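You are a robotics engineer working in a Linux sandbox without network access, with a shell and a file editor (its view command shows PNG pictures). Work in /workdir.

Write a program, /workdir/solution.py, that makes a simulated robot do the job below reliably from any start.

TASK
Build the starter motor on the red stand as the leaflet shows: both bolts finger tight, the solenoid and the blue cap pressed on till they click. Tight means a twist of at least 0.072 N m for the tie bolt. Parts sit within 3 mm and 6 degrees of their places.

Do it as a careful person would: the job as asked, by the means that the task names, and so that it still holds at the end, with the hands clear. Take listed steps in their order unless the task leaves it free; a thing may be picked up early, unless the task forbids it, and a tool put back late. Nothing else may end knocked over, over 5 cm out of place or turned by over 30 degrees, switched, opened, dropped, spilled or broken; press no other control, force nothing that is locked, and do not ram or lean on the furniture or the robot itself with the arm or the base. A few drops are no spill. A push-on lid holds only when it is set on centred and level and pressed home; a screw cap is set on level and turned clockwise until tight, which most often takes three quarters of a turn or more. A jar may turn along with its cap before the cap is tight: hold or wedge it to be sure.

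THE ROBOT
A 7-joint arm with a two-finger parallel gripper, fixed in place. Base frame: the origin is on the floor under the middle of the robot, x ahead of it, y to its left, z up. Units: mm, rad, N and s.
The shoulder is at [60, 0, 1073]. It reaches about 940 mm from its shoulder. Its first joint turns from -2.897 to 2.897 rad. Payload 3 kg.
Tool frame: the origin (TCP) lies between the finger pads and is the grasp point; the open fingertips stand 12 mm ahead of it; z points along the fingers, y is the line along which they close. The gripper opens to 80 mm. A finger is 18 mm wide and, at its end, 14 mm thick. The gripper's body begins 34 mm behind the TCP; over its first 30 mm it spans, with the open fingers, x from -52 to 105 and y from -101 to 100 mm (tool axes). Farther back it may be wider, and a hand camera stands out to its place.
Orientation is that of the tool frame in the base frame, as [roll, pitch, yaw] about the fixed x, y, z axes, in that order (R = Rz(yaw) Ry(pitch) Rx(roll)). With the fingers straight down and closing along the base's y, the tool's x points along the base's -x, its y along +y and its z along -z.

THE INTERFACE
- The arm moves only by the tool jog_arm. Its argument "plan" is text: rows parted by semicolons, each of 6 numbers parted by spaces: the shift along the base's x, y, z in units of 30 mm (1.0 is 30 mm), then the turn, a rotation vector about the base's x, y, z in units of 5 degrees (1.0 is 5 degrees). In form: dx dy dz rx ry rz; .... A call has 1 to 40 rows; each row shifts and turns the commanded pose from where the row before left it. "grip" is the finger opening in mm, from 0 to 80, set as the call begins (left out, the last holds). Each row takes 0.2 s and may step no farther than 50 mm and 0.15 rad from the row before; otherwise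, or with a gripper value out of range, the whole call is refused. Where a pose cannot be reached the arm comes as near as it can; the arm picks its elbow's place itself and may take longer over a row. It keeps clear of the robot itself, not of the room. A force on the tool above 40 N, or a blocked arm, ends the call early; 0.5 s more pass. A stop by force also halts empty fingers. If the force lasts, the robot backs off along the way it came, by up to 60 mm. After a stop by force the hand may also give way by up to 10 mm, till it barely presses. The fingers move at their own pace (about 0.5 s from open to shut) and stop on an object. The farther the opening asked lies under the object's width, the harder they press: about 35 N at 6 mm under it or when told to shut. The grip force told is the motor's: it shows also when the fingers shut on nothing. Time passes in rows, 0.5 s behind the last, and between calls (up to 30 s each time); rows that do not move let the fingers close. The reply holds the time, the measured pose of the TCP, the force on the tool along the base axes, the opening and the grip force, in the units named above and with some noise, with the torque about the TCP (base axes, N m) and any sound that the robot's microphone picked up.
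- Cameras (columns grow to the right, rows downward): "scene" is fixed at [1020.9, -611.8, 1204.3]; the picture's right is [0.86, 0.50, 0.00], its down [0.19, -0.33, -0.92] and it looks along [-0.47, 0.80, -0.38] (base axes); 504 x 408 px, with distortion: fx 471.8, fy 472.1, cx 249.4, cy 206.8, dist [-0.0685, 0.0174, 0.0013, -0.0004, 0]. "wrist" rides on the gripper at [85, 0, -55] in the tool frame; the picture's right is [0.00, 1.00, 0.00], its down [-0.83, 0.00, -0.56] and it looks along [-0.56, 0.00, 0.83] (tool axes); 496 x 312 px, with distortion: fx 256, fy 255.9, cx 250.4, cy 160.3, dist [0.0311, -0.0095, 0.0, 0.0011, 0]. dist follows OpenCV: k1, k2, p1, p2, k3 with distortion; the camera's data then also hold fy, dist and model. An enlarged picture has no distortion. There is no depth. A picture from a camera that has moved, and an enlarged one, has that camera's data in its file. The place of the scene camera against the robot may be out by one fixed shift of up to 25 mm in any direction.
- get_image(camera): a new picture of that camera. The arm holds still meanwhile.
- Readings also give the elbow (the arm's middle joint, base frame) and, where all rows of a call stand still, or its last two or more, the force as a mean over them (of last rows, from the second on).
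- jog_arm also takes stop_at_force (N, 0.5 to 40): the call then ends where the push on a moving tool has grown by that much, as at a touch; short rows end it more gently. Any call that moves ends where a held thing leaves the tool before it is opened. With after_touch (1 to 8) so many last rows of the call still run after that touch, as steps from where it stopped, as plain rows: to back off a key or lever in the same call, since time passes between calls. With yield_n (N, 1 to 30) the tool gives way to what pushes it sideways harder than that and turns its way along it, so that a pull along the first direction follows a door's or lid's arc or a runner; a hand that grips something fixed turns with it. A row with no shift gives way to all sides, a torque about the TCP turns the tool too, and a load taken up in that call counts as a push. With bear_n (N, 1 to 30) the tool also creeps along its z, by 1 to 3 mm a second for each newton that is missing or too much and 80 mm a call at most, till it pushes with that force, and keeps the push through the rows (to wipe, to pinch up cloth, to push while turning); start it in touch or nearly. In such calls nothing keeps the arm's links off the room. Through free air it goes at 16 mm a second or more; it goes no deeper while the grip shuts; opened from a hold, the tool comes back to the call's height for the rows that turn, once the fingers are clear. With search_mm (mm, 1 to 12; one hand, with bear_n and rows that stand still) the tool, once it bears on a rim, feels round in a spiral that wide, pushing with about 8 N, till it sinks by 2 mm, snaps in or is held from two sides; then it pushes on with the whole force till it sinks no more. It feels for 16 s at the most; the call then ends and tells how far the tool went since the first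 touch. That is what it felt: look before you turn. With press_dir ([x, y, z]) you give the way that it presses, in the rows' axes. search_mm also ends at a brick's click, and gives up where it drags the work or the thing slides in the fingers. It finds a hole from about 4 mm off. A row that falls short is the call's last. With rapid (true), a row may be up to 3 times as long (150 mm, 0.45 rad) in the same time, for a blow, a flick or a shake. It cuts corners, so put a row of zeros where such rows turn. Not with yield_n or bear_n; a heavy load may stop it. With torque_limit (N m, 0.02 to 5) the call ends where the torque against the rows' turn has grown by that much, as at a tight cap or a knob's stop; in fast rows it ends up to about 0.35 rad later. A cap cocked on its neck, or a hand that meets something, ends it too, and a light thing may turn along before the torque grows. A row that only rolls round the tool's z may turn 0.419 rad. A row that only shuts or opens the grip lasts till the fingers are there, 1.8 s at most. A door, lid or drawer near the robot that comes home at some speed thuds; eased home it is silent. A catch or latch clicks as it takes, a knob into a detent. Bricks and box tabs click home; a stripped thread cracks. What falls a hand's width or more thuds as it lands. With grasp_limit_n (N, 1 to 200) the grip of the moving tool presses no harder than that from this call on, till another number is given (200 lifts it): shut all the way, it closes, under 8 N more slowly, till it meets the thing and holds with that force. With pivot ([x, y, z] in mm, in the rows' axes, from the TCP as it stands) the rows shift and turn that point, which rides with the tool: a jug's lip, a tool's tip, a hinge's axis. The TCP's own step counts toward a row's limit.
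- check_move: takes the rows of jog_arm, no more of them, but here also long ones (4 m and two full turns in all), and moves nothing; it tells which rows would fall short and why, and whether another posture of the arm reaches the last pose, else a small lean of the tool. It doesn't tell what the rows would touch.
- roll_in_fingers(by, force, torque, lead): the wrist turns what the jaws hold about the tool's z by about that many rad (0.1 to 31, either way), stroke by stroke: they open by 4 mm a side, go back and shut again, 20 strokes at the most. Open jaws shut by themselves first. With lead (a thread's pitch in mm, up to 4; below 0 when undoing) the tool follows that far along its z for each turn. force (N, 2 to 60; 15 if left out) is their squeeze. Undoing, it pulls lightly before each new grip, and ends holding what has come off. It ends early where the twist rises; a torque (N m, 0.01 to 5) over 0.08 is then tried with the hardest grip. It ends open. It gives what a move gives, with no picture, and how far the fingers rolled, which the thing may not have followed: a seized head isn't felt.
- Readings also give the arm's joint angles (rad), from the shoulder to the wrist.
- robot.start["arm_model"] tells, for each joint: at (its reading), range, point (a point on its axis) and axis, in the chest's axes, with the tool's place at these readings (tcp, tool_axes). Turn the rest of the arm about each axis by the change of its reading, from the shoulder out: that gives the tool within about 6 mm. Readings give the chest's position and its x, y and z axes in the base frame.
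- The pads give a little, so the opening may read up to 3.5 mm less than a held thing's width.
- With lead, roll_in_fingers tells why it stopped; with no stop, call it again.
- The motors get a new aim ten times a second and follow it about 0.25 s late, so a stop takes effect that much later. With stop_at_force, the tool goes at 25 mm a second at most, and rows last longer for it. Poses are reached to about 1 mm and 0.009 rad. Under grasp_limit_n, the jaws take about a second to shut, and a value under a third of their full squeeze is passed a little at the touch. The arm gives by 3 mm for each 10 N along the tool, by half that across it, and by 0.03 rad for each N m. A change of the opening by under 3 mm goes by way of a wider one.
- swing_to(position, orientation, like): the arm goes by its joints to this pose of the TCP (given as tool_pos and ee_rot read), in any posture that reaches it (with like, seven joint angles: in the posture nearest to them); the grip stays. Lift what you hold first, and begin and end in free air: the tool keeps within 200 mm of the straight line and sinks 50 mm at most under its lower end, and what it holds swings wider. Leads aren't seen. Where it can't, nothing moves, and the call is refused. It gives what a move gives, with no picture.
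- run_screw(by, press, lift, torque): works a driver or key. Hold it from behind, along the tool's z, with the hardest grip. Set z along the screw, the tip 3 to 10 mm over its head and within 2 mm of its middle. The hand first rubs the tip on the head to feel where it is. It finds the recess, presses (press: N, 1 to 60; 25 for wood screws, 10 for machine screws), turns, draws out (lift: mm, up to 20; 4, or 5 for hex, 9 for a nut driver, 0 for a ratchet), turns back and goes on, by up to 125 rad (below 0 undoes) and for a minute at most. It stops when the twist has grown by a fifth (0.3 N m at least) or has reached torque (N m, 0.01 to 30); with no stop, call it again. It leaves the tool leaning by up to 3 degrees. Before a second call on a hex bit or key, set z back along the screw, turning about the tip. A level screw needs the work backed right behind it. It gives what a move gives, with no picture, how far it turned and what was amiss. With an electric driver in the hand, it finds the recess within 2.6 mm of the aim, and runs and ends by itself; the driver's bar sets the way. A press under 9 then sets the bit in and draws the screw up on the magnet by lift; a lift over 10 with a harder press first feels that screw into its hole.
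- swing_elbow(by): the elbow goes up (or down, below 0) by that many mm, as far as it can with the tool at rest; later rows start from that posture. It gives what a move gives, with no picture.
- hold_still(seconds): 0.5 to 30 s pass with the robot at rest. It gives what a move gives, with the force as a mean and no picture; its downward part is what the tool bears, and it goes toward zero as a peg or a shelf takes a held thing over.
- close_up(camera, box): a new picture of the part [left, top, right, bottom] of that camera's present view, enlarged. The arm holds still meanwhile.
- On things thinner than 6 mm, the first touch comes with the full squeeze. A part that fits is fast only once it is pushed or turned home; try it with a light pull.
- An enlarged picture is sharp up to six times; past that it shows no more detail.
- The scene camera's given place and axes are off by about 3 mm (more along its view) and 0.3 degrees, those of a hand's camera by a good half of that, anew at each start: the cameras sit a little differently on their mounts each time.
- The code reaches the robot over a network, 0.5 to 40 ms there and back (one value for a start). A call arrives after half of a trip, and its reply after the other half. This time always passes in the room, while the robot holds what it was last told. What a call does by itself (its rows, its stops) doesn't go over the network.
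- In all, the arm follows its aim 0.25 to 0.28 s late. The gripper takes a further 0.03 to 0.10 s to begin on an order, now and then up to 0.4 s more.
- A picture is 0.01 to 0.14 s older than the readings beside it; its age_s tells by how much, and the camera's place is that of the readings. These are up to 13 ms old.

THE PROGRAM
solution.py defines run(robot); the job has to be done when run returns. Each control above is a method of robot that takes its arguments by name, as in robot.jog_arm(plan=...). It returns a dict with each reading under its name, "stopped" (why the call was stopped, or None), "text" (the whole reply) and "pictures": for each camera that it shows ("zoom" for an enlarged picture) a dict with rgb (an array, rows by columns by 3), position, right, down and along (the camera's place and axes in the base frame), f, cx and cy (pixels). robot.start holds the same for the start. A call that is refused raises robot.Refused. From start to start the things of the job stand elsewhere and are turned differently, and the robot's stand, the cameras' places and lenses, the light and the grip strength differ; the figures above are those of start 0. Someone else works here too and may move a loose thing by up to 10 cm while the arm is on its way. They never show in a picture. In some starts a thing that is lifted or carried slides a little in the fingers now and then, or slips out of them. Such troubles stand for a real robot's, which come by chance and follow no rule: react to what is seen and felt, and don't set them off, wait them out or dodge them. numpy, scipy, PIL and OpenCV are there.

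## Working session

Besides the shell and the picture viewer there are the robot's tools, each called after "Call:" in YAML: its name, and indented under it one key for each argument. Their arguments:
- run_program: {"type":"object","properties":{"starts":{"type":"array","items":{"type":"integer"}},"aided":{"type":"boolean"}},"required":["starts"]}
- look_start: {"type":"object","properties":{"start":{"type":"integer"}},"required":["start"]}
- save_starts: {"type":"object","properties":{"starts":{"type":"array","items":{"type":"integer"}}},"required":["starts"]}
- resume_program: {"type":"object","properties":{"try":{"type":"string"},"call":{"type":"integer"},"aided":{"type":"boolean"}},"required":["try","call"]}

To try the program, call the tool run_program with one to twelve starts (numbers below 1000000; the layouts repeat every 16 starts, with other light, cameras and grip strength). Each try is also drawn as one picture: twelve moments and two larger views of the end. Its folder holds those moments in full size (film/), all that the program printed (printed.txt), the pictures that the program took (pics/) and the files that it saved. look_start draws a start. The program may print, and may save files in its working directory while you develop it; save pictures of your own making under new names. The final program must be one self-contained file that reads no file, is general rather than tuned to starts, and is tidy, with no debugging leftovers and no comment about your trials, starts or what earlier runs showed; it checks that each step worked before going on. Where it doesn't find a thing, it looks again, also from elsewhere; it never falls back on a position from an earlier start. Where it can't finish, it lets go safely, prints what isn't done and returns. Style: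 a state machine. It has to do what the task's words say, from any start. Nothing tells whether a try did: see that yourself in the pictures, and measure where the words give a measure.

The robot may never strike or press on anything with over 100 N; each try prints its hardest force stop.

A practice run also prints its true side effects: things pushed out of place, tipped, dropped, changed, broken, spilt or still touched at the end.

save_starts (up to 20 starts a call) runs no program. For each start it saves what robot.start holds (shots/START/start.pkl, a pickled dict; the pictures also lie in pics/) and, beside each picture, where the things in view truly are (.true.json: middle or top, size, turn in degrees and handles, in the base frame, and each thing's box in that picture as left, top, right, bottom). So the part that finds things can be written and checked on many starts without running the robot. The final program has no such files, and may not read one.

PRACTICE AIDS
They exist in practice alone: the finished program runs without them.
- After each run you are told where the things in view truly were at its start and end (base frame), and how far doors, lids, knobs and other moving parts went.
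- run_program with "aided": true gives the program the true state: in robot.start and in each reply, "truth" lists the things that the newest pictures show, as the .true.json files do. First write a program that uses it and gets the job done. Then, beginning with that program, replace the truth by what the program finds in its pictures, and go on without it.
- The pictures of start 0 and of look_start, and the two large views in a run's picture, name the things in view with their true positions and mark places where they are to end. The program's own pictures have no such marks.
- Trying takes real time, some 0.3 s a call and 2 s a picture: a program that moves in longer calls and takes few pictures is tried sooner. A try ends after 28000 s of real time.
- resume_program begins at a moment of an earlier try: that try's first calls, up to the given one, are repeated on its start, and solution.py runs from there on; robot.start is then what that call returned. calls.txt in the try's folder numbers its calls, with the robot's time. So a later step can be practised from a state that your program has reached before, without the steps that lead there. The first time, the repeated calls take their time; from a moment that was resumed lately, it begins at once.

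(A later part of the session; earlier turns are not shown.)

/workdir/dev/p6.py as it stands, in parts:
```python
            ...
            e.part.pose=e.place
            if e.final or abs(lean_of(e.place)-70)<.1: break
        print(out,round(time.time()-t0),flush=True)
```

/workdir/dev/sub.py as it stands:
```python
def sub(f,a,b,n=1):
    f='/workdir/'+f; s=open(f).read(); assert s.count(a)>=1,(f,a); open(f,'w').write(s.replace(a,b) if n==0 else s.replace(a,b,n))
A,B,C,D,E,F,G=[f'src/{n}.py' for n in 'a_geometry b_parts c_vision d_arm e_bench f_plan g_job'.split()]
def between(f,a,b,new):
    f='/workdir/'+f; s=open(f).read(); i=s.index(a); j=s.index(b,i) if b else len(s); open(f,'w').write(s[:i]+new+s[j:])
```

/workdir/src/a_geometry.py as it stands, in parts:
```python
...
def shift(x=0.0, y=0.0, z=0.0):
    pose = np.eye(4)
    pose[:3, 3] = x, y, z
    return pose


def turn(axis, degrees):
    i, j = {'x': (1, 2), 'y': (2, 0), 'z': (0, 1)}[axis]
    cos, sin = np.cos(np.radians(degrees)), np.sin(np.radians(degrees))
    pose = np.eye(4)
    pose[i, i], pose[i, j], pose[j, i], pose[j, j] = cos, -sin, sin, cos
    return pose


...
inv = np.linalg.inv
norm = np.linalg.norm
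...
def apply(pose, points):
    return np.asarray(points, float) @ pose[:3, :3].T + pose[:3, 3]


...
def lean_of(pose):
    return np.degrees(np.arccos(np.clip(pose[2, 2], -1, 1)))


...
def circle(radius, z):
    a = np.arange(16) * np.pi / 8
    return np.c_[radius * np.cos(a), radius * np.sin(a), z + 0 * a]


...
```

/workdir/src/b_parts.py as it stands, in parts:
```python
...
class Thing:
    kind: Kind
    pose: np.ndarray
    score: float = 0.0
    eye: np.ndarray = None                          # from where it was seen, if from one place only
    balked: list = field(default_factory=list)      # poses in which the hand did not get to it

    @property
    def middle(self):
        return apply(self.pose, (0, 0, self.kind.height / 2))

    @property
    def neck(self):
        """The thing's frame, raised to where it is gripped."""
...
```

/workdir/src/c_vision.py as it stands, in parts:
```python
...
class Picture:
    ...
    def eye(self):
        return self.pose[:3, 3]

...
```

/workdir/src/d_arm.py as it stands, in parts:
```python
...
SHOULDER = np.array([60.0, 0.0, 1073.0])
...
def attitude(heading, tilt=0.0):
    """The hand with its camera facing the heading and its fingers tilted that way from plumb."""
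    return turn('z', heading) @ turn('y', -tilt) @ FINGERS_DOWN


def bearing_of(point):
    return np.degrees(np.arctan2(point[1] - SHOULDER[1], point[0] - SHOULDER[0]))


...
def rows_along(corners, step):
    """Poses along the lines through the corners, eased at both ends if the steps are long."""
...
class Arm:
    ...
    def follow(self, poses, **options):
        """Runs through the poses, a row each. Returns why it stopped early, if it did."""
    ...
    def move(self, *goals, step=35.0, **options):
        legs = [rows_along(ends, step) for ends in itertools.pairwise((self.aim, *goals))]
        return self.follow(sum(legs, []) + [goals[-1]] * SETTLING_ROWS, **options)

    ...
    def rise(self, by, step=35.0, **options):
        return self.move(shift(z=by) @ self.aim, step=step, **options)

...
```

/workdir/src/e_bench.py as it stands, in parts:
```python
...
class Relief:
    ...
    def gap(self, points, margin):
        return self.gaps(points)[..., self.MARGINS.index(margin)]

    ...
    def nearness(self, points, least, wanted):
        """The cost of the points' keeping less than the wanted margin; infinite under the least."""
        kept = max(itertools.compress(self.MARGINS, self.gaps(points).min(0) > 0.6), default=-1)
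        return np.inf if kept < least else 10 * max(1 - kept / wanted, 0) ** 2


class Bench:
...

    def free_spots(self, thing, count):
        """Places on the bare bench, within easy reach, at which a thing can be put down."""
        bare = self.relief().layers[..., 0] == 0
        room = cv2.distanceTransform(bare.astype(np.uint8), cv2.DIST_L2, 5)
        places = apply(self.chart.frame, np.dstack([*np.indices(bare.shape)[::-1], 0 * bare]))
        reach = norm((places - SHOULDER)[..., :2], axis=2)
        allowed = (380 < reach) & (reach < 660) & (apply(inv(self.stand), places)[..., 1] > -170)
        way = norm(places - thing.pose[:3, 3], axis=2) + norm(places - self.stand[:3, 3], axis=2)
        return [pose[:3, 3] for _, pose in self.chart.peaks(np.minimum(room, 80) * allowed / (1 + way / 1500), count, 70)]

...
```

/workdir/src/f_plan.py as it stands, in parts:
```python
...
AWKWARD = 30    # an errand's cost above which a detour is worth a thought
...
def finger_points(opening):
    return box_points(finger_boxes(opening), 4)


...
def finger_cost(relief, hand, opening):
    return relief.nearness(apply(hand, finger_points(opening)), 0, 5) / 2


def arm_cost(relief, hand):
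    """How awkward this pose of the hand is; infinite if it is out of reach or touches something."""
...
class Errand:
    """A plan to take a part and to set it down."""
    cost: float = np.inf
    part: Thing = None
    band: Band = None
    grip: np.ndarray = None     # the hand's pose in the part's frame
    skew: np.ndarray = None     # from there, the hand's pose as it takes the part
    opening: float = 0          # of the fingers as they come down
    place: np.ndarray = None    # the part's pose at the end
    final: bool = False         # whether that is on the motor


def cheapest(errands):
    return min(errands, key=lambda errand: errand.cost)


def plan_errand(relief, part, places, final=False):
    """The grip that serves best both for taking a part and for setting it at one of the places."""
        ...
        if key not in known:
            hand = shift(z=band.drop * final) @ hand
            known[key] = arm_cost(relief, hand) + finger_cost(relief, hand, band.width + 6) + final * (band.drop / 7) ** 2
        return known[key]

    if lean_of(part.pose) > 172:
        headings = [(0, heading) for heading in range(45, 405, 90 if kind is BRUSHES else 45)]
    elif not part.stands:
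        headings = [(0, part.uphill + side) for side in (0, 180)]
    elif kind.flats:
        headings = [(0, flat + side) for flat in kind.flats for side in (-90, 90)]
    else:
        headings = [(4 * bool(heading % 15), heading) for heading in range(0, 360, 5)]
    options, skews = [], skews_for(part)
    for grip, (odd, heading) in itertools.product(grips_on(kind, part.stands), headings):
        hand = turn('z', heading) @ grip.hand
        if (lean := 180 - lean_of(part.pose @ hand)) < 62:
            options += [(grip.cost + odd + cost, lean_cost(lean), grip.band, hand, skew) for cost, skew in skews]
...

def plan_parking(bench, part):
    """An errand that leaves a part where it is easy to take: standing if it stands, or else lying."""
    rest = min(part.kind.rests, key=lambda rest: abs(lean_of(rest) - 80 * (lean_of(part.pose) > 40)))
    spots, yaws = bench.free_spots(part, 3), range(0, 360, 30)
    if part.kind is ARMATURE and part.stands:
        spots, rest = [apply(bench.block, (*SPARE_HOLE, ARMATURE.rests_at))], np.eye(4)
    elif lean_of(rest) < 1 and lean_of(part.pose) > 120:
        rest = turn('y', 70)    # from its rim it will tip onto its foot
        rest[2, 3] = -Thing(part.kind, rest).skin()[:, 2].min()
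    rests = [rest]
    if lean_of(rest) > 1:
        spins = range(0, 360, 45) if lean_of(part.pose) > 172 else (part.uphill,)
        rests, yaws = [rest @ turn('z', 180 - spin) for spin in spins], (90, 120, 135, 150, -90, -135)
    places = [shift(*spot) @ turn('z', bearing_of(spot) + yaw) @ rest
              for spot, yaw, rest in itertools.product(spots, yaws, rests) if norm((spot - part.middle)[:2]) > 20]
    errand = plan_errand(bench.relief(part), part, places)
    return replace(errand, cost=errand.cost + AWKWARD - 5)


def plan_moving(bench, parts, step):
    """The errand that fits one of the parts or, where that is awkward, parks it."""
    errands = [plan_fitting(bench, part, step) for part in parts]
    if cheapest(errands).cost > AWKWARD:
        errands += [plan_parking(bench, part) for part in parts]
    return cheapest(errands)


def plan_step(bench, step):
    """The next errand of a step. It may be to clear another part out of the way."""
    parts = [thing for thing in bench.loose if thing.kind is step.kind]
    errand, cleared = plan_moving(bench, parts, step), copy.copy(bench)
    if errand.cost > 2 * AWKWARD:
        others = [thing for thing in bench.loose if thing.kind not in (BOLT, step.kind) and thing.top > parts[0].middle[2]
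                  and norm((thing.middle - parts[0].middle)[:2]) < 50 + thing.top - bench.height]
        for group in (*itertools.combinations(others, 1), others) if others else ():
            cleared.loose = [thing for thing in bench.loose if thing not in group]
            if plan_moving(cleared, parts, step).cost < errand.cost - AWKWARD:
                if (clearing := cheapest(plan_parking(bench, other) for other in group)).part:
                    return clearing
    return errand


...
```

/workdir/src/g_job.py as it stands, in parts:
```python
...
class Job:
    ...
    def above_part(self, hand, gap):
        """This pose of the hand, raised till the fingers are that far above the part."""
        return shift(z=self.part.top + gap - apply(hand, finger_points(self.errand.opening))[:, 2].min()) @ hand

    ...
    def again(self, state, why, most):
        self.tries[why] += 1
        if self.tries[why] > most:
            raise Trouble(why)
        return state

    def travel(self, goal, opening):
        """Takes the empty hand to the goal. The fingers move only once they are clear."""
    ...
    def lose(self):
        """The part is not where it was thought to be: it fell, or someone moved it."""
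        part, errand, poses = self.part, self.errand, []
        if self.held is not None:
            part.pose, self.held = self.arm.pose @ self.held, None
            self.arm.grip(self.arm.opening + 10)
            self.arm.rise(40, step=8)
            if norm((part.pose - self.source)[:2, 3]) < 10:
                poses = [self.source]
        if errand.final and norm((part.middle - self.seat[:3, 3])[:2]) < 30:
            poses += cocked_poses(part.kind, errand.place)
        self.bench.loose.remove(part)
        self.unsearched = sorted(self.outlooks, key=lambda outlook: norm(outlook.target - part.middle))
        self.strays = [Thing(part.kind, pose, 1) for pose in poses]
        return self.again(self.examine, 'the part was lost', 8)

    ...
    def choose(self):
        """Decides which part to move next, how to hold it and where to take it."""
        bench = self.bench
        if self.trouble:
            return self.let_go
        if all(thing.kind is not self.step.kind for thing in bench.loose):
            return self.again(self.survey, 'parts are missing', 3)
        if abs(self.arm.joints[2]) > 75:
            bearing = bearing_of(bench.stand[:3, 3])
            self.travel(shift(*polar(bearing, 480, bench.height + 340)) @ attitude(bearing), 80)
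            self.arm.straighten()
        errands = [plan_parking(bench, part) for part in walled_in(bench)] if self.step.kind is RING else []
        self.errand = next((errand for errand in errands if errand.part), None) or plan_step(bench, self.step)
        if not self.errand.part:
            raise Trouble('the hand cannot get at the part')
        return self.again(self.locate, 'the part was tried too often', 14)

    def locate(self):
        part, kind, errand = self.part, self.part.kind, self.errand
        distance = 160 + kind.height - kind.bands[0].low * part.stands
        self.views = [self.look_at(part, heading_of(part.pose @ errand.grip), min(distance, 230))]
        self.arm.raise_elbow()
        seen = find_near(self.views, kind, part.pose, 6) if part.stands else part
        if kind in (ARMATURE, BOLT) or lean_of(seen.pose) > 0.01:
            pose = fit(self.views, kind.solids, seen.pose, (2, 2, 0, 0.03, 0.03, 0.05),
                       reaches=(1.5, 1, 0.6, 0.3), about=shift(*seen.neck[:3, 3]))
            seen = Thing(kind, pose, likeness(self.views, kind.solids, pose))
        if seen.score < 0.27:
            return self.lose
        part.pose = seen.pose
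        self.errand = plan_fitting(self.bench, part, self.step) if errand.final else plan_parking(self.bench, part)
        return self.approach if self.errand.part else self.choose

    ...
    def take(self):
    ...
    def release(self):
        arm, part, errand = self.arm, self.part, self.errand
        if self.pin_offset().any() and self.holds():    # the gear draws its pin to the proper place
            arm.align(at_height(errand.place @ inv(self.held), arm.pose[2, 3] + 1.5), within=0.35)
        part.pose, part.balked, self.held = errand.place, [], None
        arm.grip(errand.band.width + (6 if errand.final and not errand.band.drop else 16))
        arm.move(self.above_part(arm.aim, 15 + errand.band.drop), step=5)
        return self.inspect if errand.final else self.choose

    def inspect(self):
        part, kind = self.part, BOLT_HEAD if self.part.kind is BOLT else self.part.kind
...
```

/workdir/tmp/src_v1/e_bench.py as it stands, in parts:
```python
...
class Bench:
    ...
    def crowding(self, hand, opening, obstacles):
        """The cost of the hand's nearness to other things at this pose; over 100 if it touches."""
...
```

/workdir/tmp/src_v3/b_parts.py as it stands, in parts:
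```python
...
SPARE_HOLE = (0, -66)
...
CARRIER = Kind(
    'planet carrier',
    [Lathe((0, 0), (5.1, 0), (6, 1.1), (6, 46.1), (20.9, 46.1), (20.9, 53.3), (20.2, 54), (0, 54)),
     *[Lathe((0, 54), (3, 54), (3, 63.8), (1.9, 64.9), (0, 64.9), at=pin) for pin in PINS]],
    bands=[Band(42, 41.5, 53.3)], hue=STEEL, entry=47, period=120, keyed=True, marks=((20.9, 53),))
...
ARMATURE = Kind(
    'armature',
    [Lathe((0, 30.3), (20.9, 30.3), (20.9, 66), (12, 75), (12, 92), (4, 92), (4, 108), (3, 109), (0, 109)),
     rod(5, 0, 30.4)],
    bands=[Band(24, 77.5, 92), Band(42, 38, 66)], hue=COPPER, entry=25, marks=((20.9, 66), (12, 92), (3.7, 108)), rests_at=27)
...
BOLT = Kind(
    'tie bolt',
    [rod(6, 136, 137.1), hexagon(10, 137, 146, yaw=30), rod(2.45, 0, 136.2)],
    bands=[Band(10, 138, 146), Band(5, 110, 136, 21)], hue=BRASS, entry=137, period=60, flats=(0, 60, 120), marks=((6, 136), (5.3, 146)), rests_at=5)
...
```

```bash
cd /workdir/dev; python3 - <<'E'
from sub import *
sub(B,"    balked: list","    parked: int = 0                                 # how often it has been put down on the way\n    balked: list")
between(F,"def plan_parking","def plan_moving",'''def parking_attitudes(part):
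    """How a part may be put down, the best first: its pose over the origin and the ways it may face."""
    kind, lean = part.kind, lean_of(part.pose)
    lying = min(kind.rests, key=lambda rest: abs(lean_of(rest) - 80))
    if lean < 40 or lean < 120 and kind not in (CARRIER, ARMATURE, BOLT):
        yield np.eye(4), range(0, 360, 30)
    if lean > 8 and kind.height > kind.radius:
        yield lying, (120, 135, 150)
        yield lying, range(0, 360, 45)
    if lean > 120:      # let go at a slant, it tips over by itself
        for slant, height in ((95, 0), (95, 15)) if kind is CARRIER else ((70, 20), (62, 45)):
            sunk = Thing(kind, turn('y', slant)).skin()[:, 2].min()
            yield shift(z=height - sunk) @ turn('y', slant), range(0, 360, 45)


def plan_parking(bench, part):
    """An errand that leaves a part where, and so that, it is easier to take."""
    relief, spots, best = bench.relief(part), bench.free_spots(part, 3), Errand()
    if part.kind is ARMATURE and lean_of(part.pose) < 40:
        spots = [apply(bench.block, (*SPARE_HOLE, ARMATURE.rests_at))]
    spins = range(0, 360, 45) if lean_of(part.pose) > 172 else (part.uphill,)
    for rest, yaws in parking_attitudes(part):
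        places = [shift(*spot) @ turn('z', bearing_of(spot) + yaw) @ rest @ turn('z', 180 - spin)
                  for spot, yaw, spin in itertools.product(spots, yaws, spins) if norm((spot - part.middle)[:2]) > 20]
        best = cheapest([best, plan_errand(relief, part, places)])
        if best.cost < AWKWARD or part.stands:
            break
    return replace(best, cost=best.cost + AWKWARD - 5 + 15 * part.parked)


def plan_stroke(bench, part):
    """A stroke of the shut fingertips that brings a part farther into the open."""
    relief, with_part, skin = bench.relief(part), bench.relief(), part.skin()
    floor, lies = skin[:, 2].min(), 45 < lean_of(part.pose) < 120
    frame = turn('z', np.degrees(np.arctan2(part.pose[1, 2], part.pose[0, 2])))
    attitudes = [attitude(heading, tilt) @ turn('x', roll) for heading, tilt, roll in
                 itertools.product(range(0, 360, 15), (0, -15, 15, -30, 30, -45), (0, -10, 10))]
    best = Errand()
    for angle in (0, 20, 90, 160, 180, 200, 270, 340) if lies else range(0, 360, 30):
        direction, drags = (frame @ turn('z', angle))[:3, 0], lies and angle % 180 != 90
        lengths = itertools.takewhile(lambda length: relief.gap(skin + length * direction, 0).min() > -3,
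                                      range(20, 170, 10))
        cost, length = min(((bench.crowding(relief, part.middle + length * direction) + length / 20, length)
                            for length in lengths), default=(np.inf, 0))
        if cost > bench.crowding(relief, part.middle):
            continue
        if drags:
            spots = apply(part.pose, [(0, 0, share * part.kind.height) for share in (0.2, 0.5, 0.8)])
            spots = [spot - (0, 0, with_part.gap(spot, 0) - 2) for spot in spots if (spot - part.middle) @ direction > -1]
        else:
            behind = part.middle + (((skin - part.middle) @ direction).min() - 19) * direction
            spots = [np.r_[behind[:2], floor + height] for height in (2, 8, 16) if floor + height < part.top - 2]
        for spot, hand in itertools.product(spots, attitudes):
            tips = apply(hand, finger_points(0))
            hand = shift(*spot - tips[tips[:, 2] < tips[:, 2].min() + 1].mean(0)) @ hand
            total = cost + with_part.nearness(apply(hand, finger_points(0)), 0, 1) / 10
            for share in np.linspace(0, 1, 5):
                if total < best.cost:
                    on_way = shift(*share * length * direction) @ hand
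                    total += (arm_cost(relief, on_way) + finger_cost(relief, on_way, 0)) / 15
            if total < best.cost:
                best = Errand(total, part, grip=inv(part.pose) @ hand, skew=np.eye(4),
                              place=shift(*length * direction) @ part.pose, drags=drags)
    return best


''')
sub(F,'''    final: bool = False         # whether that is on the motor
''','''    final: bool = False         # whether that is on the motor
    drags: bool = False         # whether a stroke bears on top of the part, or pushes it from behind
''')
sub(F,'"""A plan to take a part and to set it down."""','"""A plan to take a part and to set it down or, with no band to grip, to rake it along."""')
sub(F,'''                    return clearing
    return errand
''','''                    return clearing
    return errand if errand.part else cheapest(plan_stroke(bench, part) for part in parts)
''')
sub(F,"        headings = [(0, part.uphill + side) for side in (0, 180)]\n","        headings = [(abs(roll) / 4, part.uphill + side + roll) for side in (0, 180) for roll in (0, -10, 10, -25, 25)]\n")
sub(E,"    def free_spots(",'''    def crowding(self, relief, point):
        """How hemmed in a place is: the mean height of its horizon, and more where it is far out."""
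        radii = np.arange(15, 220, 8)
        around = np.array([circle(radius, 0) for radius in radii]) + (*point[:2], self.height)
        horizon = np.degrees(np.arctan2(-relief.gap(around, 7), radii[:, None])).max(0).mean()
        beyond = max(norm((point - SHOULDER)[:2]) - 700, 0) / 8 + max(-170 - apply(inv(self.stand), point)[1], 0)
        return horizon + beyond

    def free_spots(''')
sub(G,"        return self.again(self.locate, 'the part was tried too often', 14)\n","        return self.again(self.locate if self.errand.band else self.rake, 'the part was tried too often', 16)\n")
sub(G,"    def locate(self):",'''    def rake(self):
        """Strokes a part out of a place in which the fingers cannot get around it."""
        arm, part, errand = self.arm, self.part, self.errand
        hand = part.pose @ errand.grip
        self.travel(self.above_part(hand, 12), 0)
        touched = arm.move(shift(z=-7 * errand.drags) @ hand, step=2, stop_at_force=4)
        if touched and not errand.drags:
            arm.rise(1)
        feel = {'bear_n': 5, 'press_dir': [0, 0, -1]} if touched and errand.drags else {'stop_at_force': 10}
        arm.follow(rows_along((arm.aim, errand.place @ inv(part.pose) @ arm.aim), 4.5), **feel)
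        arm.move(self.above_part(arm.aim, 15), step=4)
        part.pose = errand.place
        return self.lose

    def locate(self):''')
sub(G,'''        return self.inspect if errand.final else self.choose

    def inspect''','''        if errand.final:
            return self.inspect
        part.parked += 1
        return self.choose if part.stands or self.trouble else self.lose

    def inspect''')
sub(G,'''                poses = [self.source]
''','''                poses = [self.source]
        elif part.pose is errand.place:
            poses = [errand.place]
''')
sub(G,"'the part was lost', 8)","'the part was lost', 12)")
sub(G,'''"""The part is not where it was thought to be: it fell, or someone moved it."""''','''"""The part may not be where it was thought to be: it fell or rolled, or someone moved it."""''')
E
sed -i 's/out+=f. \[{"fit" if e.final else "park "+e.part.kind.name\[-5:\]} c{e.cost:.0f} w{e.band.width}/e.part.parked+=bool(e.band); out+=f'"'"' [{"fit" if e.final else "park "+e.part.kind.name[-5:]+str(round(lean_of(e.place))) if e.band else ("drag" if e.drags else "push")+str((inv(b.stand)@(e.place-e.part.pose))[:2,3].round())} c{e.cost:.0f} w{e.band and e.band.width}/; s/abs(lean_of(e.place)-70)<.1/round(lean_of(e.place),1) in (70,62,95)/' p6.py
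(timeout 500 python3 p6.py 1 4 1 0 7 6 > ../tmp/o1 2>&1 & timeout 500 python3 p6.py 2 7 12 14 13 > ../tmp/o2 2>&1; wait); cat ../tmp/o1 ../tmp/o2
```

```text
planet carrier L7 lean 72 at [-96.  28.] dir -152: [fit c29 w42 z54 2>70] 2
planet carrier L8 lean 72 at [-106. -157.] dir -45: [fit c26 w42 z55 11>65] 1
planet carrier L0 lean 72 at [ 66. 140.] dir -125: [fit c32 w42 z56 28>45] 1
planet carrier L4 lean 72 at [-301.  -68.] dir -44: [fit c16 w42 z56 23>50] 0
planet carrier L0 lean 180 at [-15.  97.] dir -50: [push[-59. -13.] c38 wNone z33 18>18] NONE 2
planet carrier L2 lean 180 at [-97.   7.] dir 9: NONE 3
planet carrier L10 lean 180 at [-96.  63.] dir 6: NONE 2
planet carrier L4 lean 180 at [-282.  -58.] dir 62: NONE 4
planet carrier L3 lean 136 at [  32. -193.] dir 177: [park rrier72 c37 w42 z51 36>28] [fit c13 w42 z56 32>40] 2
planet carrier L9 lean 136 at [-193. -165.] dir 158: [park rrier72 c38 w42 z51 36>28] [fit c12 w42 z56 32>40] 2
planet carrier L14 lean 136 at [-22. -95.] dir -164: [park rrier72 c43 w42 z50 46>18] [fit c12 w42 z56 22>50] 2
planet carrier L9 lean 136 at [ -98. -192.] dir 128: [park rrier72 c38 w42 z50 46>18] [fit c13 w42 z56 32>40] 2
pinion drive L1 lean 180 at [-102. -234.] dir 4: [park drive90 c39 w38 z27 60>30] [fit c48 w24 z63 14>80] 23
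pinion drive L13 lean 180 at [ 29. 132.] dir 17: [park drive90 c59 w38 z26 30>60] [fit c36 w24 z69 22>70] 18
pinion drive L13 lean 180 at [137.  58.] dir 17: [park drive90 c42 w38 z27 60>30] [fit c22 w24 z66 30>60] 11
pinion drive L10 lean 180 at [  -0. -195.] dir 6: [park drive90 c41 w38 z27 60>30] [fit c18 w24 z67 45>45] 10
pinion drive L12 lean 90 at [-210.  -91.] dir 138: [park drive90 c37 w38 z25 0>0] [fit c19 w24 z67 50>40] 13
pinion drive L2 lean 90 at [-188.  166.] dir 57: [park drive90 c66 w38 z26 18>18] [fit c22 w24 z65 20>70] 13
pinion drive L11 lean 90 at [-245.  -69.] dir 123: [park drive90 c36 w38 z25 10>10] [fit c19 w24 z67 50>40] 14
pinion drive L10 lean 90 at [ -28. -197.] dir 93: [fit c23 w24 z67 35>55] 7
armature L7 lean 90 at [-214.  134.] dir -25: NONE 7
armature L5 lean 90 at [-95. -61.] dir -59: [fit c26 w24 z90 22>70] 1
armature L15 lean 90 at [-213.  132.] dir -8: [drag[119. -18.] c45 wNone z54 0>0] [fit c26 w24 z89 18>75] 8
armature L5 lean 90 at [-366.   55.] dir -60: [fit c26 w42 z49 27>80] 1
bearing disc L7 lean 180 at [279. -36.] dir 8: [push[ 12. -27.] c4 wNone z-1 0>0] NONE 2
bearing disc L8 lean 180 at [174.  28.] dir 90: [push[ 10. -49.] c13 wNone z-9 10>10] [push[  28. -137.] c10 wNone z-9 10>10] NONE 4
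bearing disc L6 lean 180 at [247. -26.] dir 87: [push[ 15. -13.] c9 wNone z-1 0>0] [push[ 20. -57.] c7 wNone z-1 0>0] [push[20. -4.] c4 wNone z-3 10>10] NONE 4
bearing disc L11 lean 180 at [  17. -109.] dir -13: [push[ 39. -58.] c12 wNone z-8 15>15] NONE 2
tie bolt L13 lean 89 at [-137.   48.] dir 99: [fit c35 w10 z151 19>70] 3
tie bolt L4 lean 89 at [143.  23.] dir 83: [fit c40 w10 z151 19>70] 2
tie bolt L7 lean 89 at [-146.  -57.] dir 81: [park  bolt89 c46 w5 z71 21>21] [park  bolt89 c50 w5 z69 6>6] [fit c21 w10 z151 19>70] 6
tie bolt L14 lean 89 at [-98. 105.] dir 0: [park  bolt89 c62 w5 z70 11>11] [fit c20 w10 z151 19>70] 5
tie bolt L14 lean 89 at [-122.   63.] dir 132: [fit c69 w10 z151 10>90] 6
tie bolt L9 lean 89 at [-151.  -55.] dir 60: [drag[ -60. -104.] c12 wNone z30 0>0] [park  bolt89 c33 w5 z69 1>1] [fit c19 w10 z151 19>70] 13
tie bolt L8 lean 89 at [ 60. 131.] dir -158: [park  bolt89 c63 w5 z71 21>21] [park  bolt89 c47 w5 z69 1>1] [fit c19 w10 z151 19>70] 7
return spring L4 lean 90 at [-141.  -83.] dir 99: [park pring90 c38 w12 z11 10>10] [fit c19 w12 z20 10>80] 5
return spring L15 lean 90 at [-82.  75.] dir -143: NONE 2
return spring L9 lean 90 at [-132. -117.] dir 138: [fit c20 w12 z21 15>75] 1
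return spring L10 lean 90 at [-109. -105.] dir -164: [fit c34 w12 z18 10>90] 3
return spring L2 lean 90 at [-80. -64.] dir 110: [drag[   1. -100.] c14 wNone z17 18>18] [fit c19 w12 z20 10>80] 4
return spring L9 lean 90 at [-205.  -58.] dir 171: [drag[113. -64.] c18 wNone z5 15>15] [fit c19 w12 z21 15>75] 4
return spring L2 lean 90 at [-205. -132.] dir -54: [fit c18 w12 z20 10>80] 1
solenoid core L6 lean 90 at [ 208. -143.] dir 61: [fit c15 w22 z41 40>50] 4
solenoid core L7 lean 90 at [220.   3.] dir -55: [fit c16 w22 z45 20>70] 3
solenoid core L10 lean 90 at [220.   9.] dir -22: [fit c17 w22 z39 20>70] 4
solenoid core L10 lean 90 at [  65. -132.] dir 65: [fit c28 w22 z41 10>90] 5
solenoid core L9 lean 90 at [215. -76.] dir -52: [fit c18 w22 z39 25>65] 2
solenoid core L13 lean 90 at [241.  16.] dir 177: [fit c16 w22 z46 30>60] 4
solenoid core L9 lean 90 at [260. -53.] dir 146: [fit c29 w22 z45 20>70] 8
```

```bash
cd /workdir && ls . src dev tmp | head -150 && wc -l src/* && cat dev/build.sh dev/t_log.py dev/sub.py dev/s.sh dev/w.sh
```

```text
.:
__pycache__
dev
pics
runs
shots
solution.py
src
start0
tmp

dev:
base.py
benches.pkl
benches2.pkl
build.sh
cal.py
cal6.pkl
cal6_0.99.pkl
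cal6_1.0.pkl
cal6_1.01.pkl
cal6b.pkl
cal8_0.pkl
cal8_12.pkl
cal8_13.pkl
cal8_2.pkl
cal8_3.pkl
cal8_4.pkl
cal8_6.pkl
cal8_7.pkl
dims.py
k2.py
k3.py
kin.py
l.sh
lib.py
maps.py
mkb.py
mkb2.py
mo.py
mont.py
p1.py
p2.py
p3.py
p4.py
p5.py
p6.py
q.py
q1.py
q2.py
q3.py
rect.py
resume.py
s.sh
sheet.py
show.py
snap.py
sub.py
sv.py
t1.py
t2.py
t3.py
t_collect.py
t_log.py
t_settle.py
t_stand.py
t_survey.py
t_x.py
v.py
w.sh
world.py

src:
a_geometry.py
b_parts.py
c_vision.py
d_arm.py
e_bench.py
f_plan.py
g_job.py

tmp:
a.txt
b.txt
m.png
m1.png
m2.png
o1
o2
sheet_scene0.png
sheet_scene1.png
sheet_wrist0.png
sheet_wrist1.png
src_v1
src_v2
src_v3
   263 src/a_geometry.py
   224 src/b_parts.py
   430 src/c_vision.py
   211 src/d_arm.py
   226 src/e_bench.py
   308 src/f_plan.py
   553 src/g_job.py
  2215 total
#!/bin/bash
# build.sh [tail file]: joins the sources (and a development tail) into solution.py
cd /workdir; cat src/[a-z]_*.py $@ > solution.py; python3 -m py_compile solution.py


# ======== development tail: logging, snapshots, resuming
import pickle as _pk, time as _t, traceback as _tb, base64 as _b64, zlib as _z, re as _re
RESUME = None
STOP_AT = None
def _six(T): return ' '.join(f'{v:.2f}' for v in np.r_[T[:3,3],np.degrees(Rotation.from_matrix(T[:3,:3]).as_euler('xyz'))])
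class _Log:
    n=0; pic=0; state=''; job=None; f=None; snaps={}; pics=[]; truth=None
def _say(*a):
    print(*a,file=_Log.f,flush=True)
class _Proxy:
    def __init__(s,r): s._r=r; s.start=r.start; s.Refused=r.Refused
    def __getattr__(s,name):
        fn=getattr(s._r,name)
        def call(**k):
            _Log.n+=1
            r=fn(**k)
            if r.get('truth'): _Log.truth=r['truth']
            if 'tool_pos' in r and name not in('get_image',) and (_Log.state not in('survey','calibrate','find_stand','scan') or r['stopped']):
                kk={a:b for a,b in k.items() if a!='plan'}
                extra=[l for l in r['text'].split('\n') if not _re.match(r'(time_s|tool_pos|ee_rot|ft_force|wrist_torque|gripper_width|grip_force|joint angles|joints allow|mean force|elbow|chest|$)',l)]
                _say(f"    #{_Log.n} {name} {k.get('plan','').count(';')+1} {kk} t={r['time_s']} p={r['tool_pos']} F={r['ft_force']} w={r['gripper_width']} g={r['grip_force']}",' | '.join(extra).replace('the force on the tool changed by as much as was asked; the commanded pose now lies on the row\'s line, as far along as the tool got','TOUCH').replace('the commanded pose is now the measured one','RESET')[:600])
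            return r
        return call
_like=likeness
def likeness(pictures,solids,pose,gap=0.8):
    v=_like(pictures,solids,pose,gap); j=_Log.job
    if _Log.state not in('survey','find_stand') and gap<1.4:
        for p in pictures:
            if not hasattr(p,'num'):
                p.num=len(_Log.pics); _Log.pics.append(dict(jpg=cv2.imencode('.png',p.rgb)[1],f=p.f,middle=p.middle,pose=p.pose,told=p.told,hand=p.screens[0][1] if p.screens else None,w=getattr(p,'w',80),state=_Log.state,n=_Log.n,fits=[]))
            _Log.pics[p.num]['fits'].append((next((k.name for k in (*KINDS,BOLT_HEAD) if k.solids is solids),'stand'),pose))
        if _Log.state not in('examine','run_down'): _say(f'  see {[p.num for p in pictures]} {v:.2f} stand[{_six(inv(j.bench.stand)@pose)}]', f'grip[{_six(inv(j.arm.pose)@pose@j.errand.grip)}]' if j.held is not None else '')
    return v
_lk=likeliest
def likeliest(things):
    things=list(things); t=_lk(things); j=_Log.job
    _say(f'  best {len(_Log.pics)-1} {t.score:.2f} stand[{_six(inv(j.bench.stand)@t.pose)}] lean {lean_of(t.pose):.0f} of',' '.join(f'{x.score:.2f}/{lean_of(x.pose):.0f}' for x in sorted(things,key=lambda x:-x.score)[1:6])); return t
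_shoot=HandCamera.shoot
def _sh(s,*a,**k):
    p=_shoot(s,*a,**k); p.w=s.arm.opening; return p
HandCamera.shoot=_sh
def _pack(p): return dict(jpg=cv2.imencode('.jpg',p.rgb,[1,90])[1].tobytes(),f=p.f,middle=p.middle,pose=p.pose,told=p.told,hand=p.screens[0][1])
def _unpack(d):
    T=d['told']; return Picture(dict(rgb=cv2.imdecode(np.frombuffer(d['jpg'],np.uint8),1),f=d['f'],cx=d['middle'][0],cy=d['middle'][1],position=T[:3,3],right=T[:3,0],down=T[:3,1],along=T[:3,2]),inv(T)@d['pose'],[(finger_boxes(80),d['hand'])])
_fs=Bench.find_strays; _Log.scans=[]
def _fs2(s,p,e,k):
    _Log.scans.append((_Log.n,_pack(p),[o.picture for o in _Log.job.outlooks].index(e),k.name)); return _fs(s,p,e,k)
Bench.find_strays=_fs2
_note=Arm.note
def _nt(s,reply,*a,**k):
    aim=s.aim; r=_note(s,reply,*a,**k)
    if aim is not None: _Log.errs.append((_Log.n,_Log.state,bool(r),aim,s.pose,s.aim,reply.get('elbow'),reply.get('joint angles')))
    return r
Arm.note=_nt; _Log.errs=[]
_again=Job.again
def _ag(s,state,why,most):
    if 'too often' not in why: _say('  AGAIN',why)
    return _again(s,state,why,most)
Job.again=_ag
def _enc(o):
    if isinstance(o,Kind): return ('K',o.name)
    if isinstance(o,Thing): return ('T',id(o),{k:_enc(v) for k,v in vars(o).items()})
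    if isinstance(o,Errand): return ('G',{k:_enc(v) for k,v in vars(o).items()})
    if isinstance(o,Band): return ('B',dict(vars(o)))
    if isinstance(o,Prism): return ('P',o.corners,o.foot,o.top)
    if isinstance(o,list): return [_enc(x) for x in o]
    return o.copy() if isinstance(o,np.ndarray) else o
def _dec(o,memo):
    if isinstance(o,list): return [_dec(x,memo) for x in o]
    if isinstance(o,tuple) and isinstance(o[0],str):
        if o[0]=='K': return next(k for k in KINDS if k.name==o[1])
        if o[0]=='T': return memo.setdefault(o[1],Thing(**{k:_dec(v,memo) for k,v in o[2].items()}))
        if o[0]=='G': return Errand(**{k:_dec(v,memo) for k,v in o[1].items()})
        if o[0]=='B': return Band(**o[1])
        if o[0]=='P': return Prism(*o[1:])
    return o
def _snap(j):
    b=j.bench
    return dict(state=_Log.state,steps=len(j.steps),aim=j.arm.aim,mount=j.camera.mount,stand=b.stand,
        bench={k:_enc(v) for k,v in vars(b).items() if k not in('chart','stand','clutter')},clutter=_z.compress(b.clutter.tobytes()),job={k:_enc(getattr(j,k)) for k in('errand','held','source')})
def _wrap(name):
    fn=getattr(Job,name)
    def state(s):
        _Log.state=name
        if s.bench and name!='scan': _Log.snaps[_Log.n]=_snap(s)
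        _say(f'{name.upper()} {s.step.kind.name if s.steps else ""} call={_Log.n} cpu={_t.process_time():.0f} real={_t.time()-_Log.t0:.0f}')
        if STOP_AT and STOP_AT==(name,len(s.steps)): return None
        e=s.errand
        if name=='approach': _say(f'  {e.part.kind.name} cost {e.cost:.1f} tilt {180-lean_of(e.grip):.0f} lean {180-lean_of(e.part.pose@e.grip):.0f} open {e.opening} skew {lean_of(e.skew):.0f},{e.skew[1,3]:.0f} {"" if e.final else "PARK"}')
        r=fn(s)
        if name=='scan' and s.strays: _say('  strays',[(round(float(t.score),2),apply(inv(s.bench.stand),t.middle).round().astype(int).tolist(),round(lean_of(t.pose))) for t in sorted(s.strays,key=lambda t:-t.score)[:3]])
        if name=='survey': _say('  found',len(s.bench.loose),[(t.kind.name[:9],round(float(t.score),2)) for t in s.bench.loose if 0<t.score<0.5])
        return r
    setattr(Job,name,state)
_names=list(vars(Job)); 
for _n in _names[_names.index('find_stand'):_names.index('let_go')+1]:
    if getattr(Job,_n).__code__.co_argcount==1 and _n not in('holds','clicked'): _wrap(_n)
def run(robot):
    _Log.f=open('log.txt','w'); _Log.t0=_t.time()
    try:
        if RESUME: _Log.n=RESUME[0]
        j=_Log.job=Job(_Proxy(robot)); first='find_stand'
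        if RESUME:
            d=_pk.loads(_z.decompress(_b64.b64decode(RESUME[1]))); memo={}
            j.steps=j.steps[-d['steps']:]; j.arm.aim=d['aim']; j.arm.samples=6; j.camera.mount=d['mount']; j.bench=Bench(d['stand']); first=RESUME[2] or d['state']
            j.bench.clutter=np.frombuffer(_z.decompress(d['clutter']),np.uint8).reshape(j.bench.clutter.shape).copy()
            j.outlooks=[Outlook(h,t,_unpack(p)) for h,t,p in d['outlooks']]
            for k,v in d['bench'].items(): setattr(j.bench,k,_dec(v,memo))
            for k,v in d['job'].items(): setattr(j,k,_dec(v,memo))
        j.run(getattr(j,first))
    except Exception:
        print(_tb.format_exc()[-900:]); _say(_tb.format_exc())
    _say(f'END left={len(_Log.job.steps)} call={_Log.n} cpu={_t.process_time():.0f} real={_t.time()-_Log.t0:.0f}')
    _pk.dump(dict(snaps=_Log.snaps,pics=_Log.pics,errs=_Log.errs,outlooks=[(o.hand,o.target,_pack(o.picture)) for o in _Log.job.outlooks],scans=_Log.scans),open('log.pkl','wb'))
def sub(f,a,b,n=1):
    f='/workdir/'+f; s=open(f).read(); assert s.count(a)>=1,(f,a); open(f,'w').write(s.replace(a,b) if n==0 else s.replace(a,b,n))
A,B,C,D,E,F,G=[f'src/{n}.py' for n in 'a_geometry b_parts c_vision d_arm e_bench f_plan g_job'.split()]
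def between(f,a,b,new):
    f='/workdir/'+f; s=open(f).read(); i=s.index(a); j=s.index(b,i) if b else len(s); open(f,'w').write(s[:i]+new+s[j:])
#!/bin/bash
# s.sh RUN: the troubles of each start
for d in /workdir/runs/$(printf %03d $1)_start*; do echo "== $(basename $d)"; python3 - $d/log.txt <<'P'
import sys,re
st='';out=[]
for l in open(sys.argv[1]):
    l=l.rstrip()
    if re.match('[A-Z_]+ ',l) and 'call=' in l: st=re.sub(r' cpu.*','',l).replace('call=','@')
    t=None
    if 'AGAIN' in l and 'bolt does not go in' not in l and 'come tight' not in l: t=l.strip()[6:]
    elif re.search('leant|left the tool|thud|crack|search_mm|RESET|blocked|fell short',l): t=re.sub(r'jog_arm|\{[^}]*\}| t=\S+| g=\S+|F=\[.*?\]','',l).strip().replace('the tool went since the first touch','went').replace('it sank and bears again, or is held from two sides','SANK')[:170]
    elif l.startswith('END') or 'Error' in l: t=l
    if t:
        if out and out[-1][1]==t: out[-1][2]+=1
        else: out.append([st,t,1])
for s,t,n in out: print(' ',s if not t.startswith('END') else '',':',t,f'x{n}' if n>1 else '')
P
done
#!/bin/bash
# w.sh RUN START FROM TO [all]: the log between two calls
python3 - "$@" <<'P'
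import sys,re
run,st,a,b=map(int,sys.argv[1:5]); n=0; full=len(sys.argv)>5
for l in open(f'/workdir/runs/{run:03d}_start{st}/log.txt'):
    l=l.rstrip(); m=re.search(r'call=(\d+)|#(\d+)',l)
    if m: n=int(m[1] or m[2])
    if not a<=n<=b: continue
    if l.strip().startswith('#') and not full and not re.search('stopped|search|leant|heard|roll_in',l): continue
    if 'call=' in l and not full and not re.match('LOCATE|INSPECT|LOSE|SCAN|CHECK|TIGHT|RUN',l): continue
    l=re.sub(r' cpu=.*| t=\S+| g=\S+|jog_arm |stops so far[^|]*\|?|\{\} ','',l).replace('the tool went since the first touch','went').replace('it sank and bears again, or is held from two sides','SANK').replace('stopped in row','row')
    l=re.sub(r'\{[^}]*search[^}]*\}','SEARCH',l); l=re.sub(r"\{'stop_at_force': (\d+)\}",r'F\1',l); l=re.sub(r'(-?\d+\.\d)\d(?=[ \]])(?! stand)(?! of)',r'\1',l) if 'see' in l else l
    print(l.strip()[:200])
P
```

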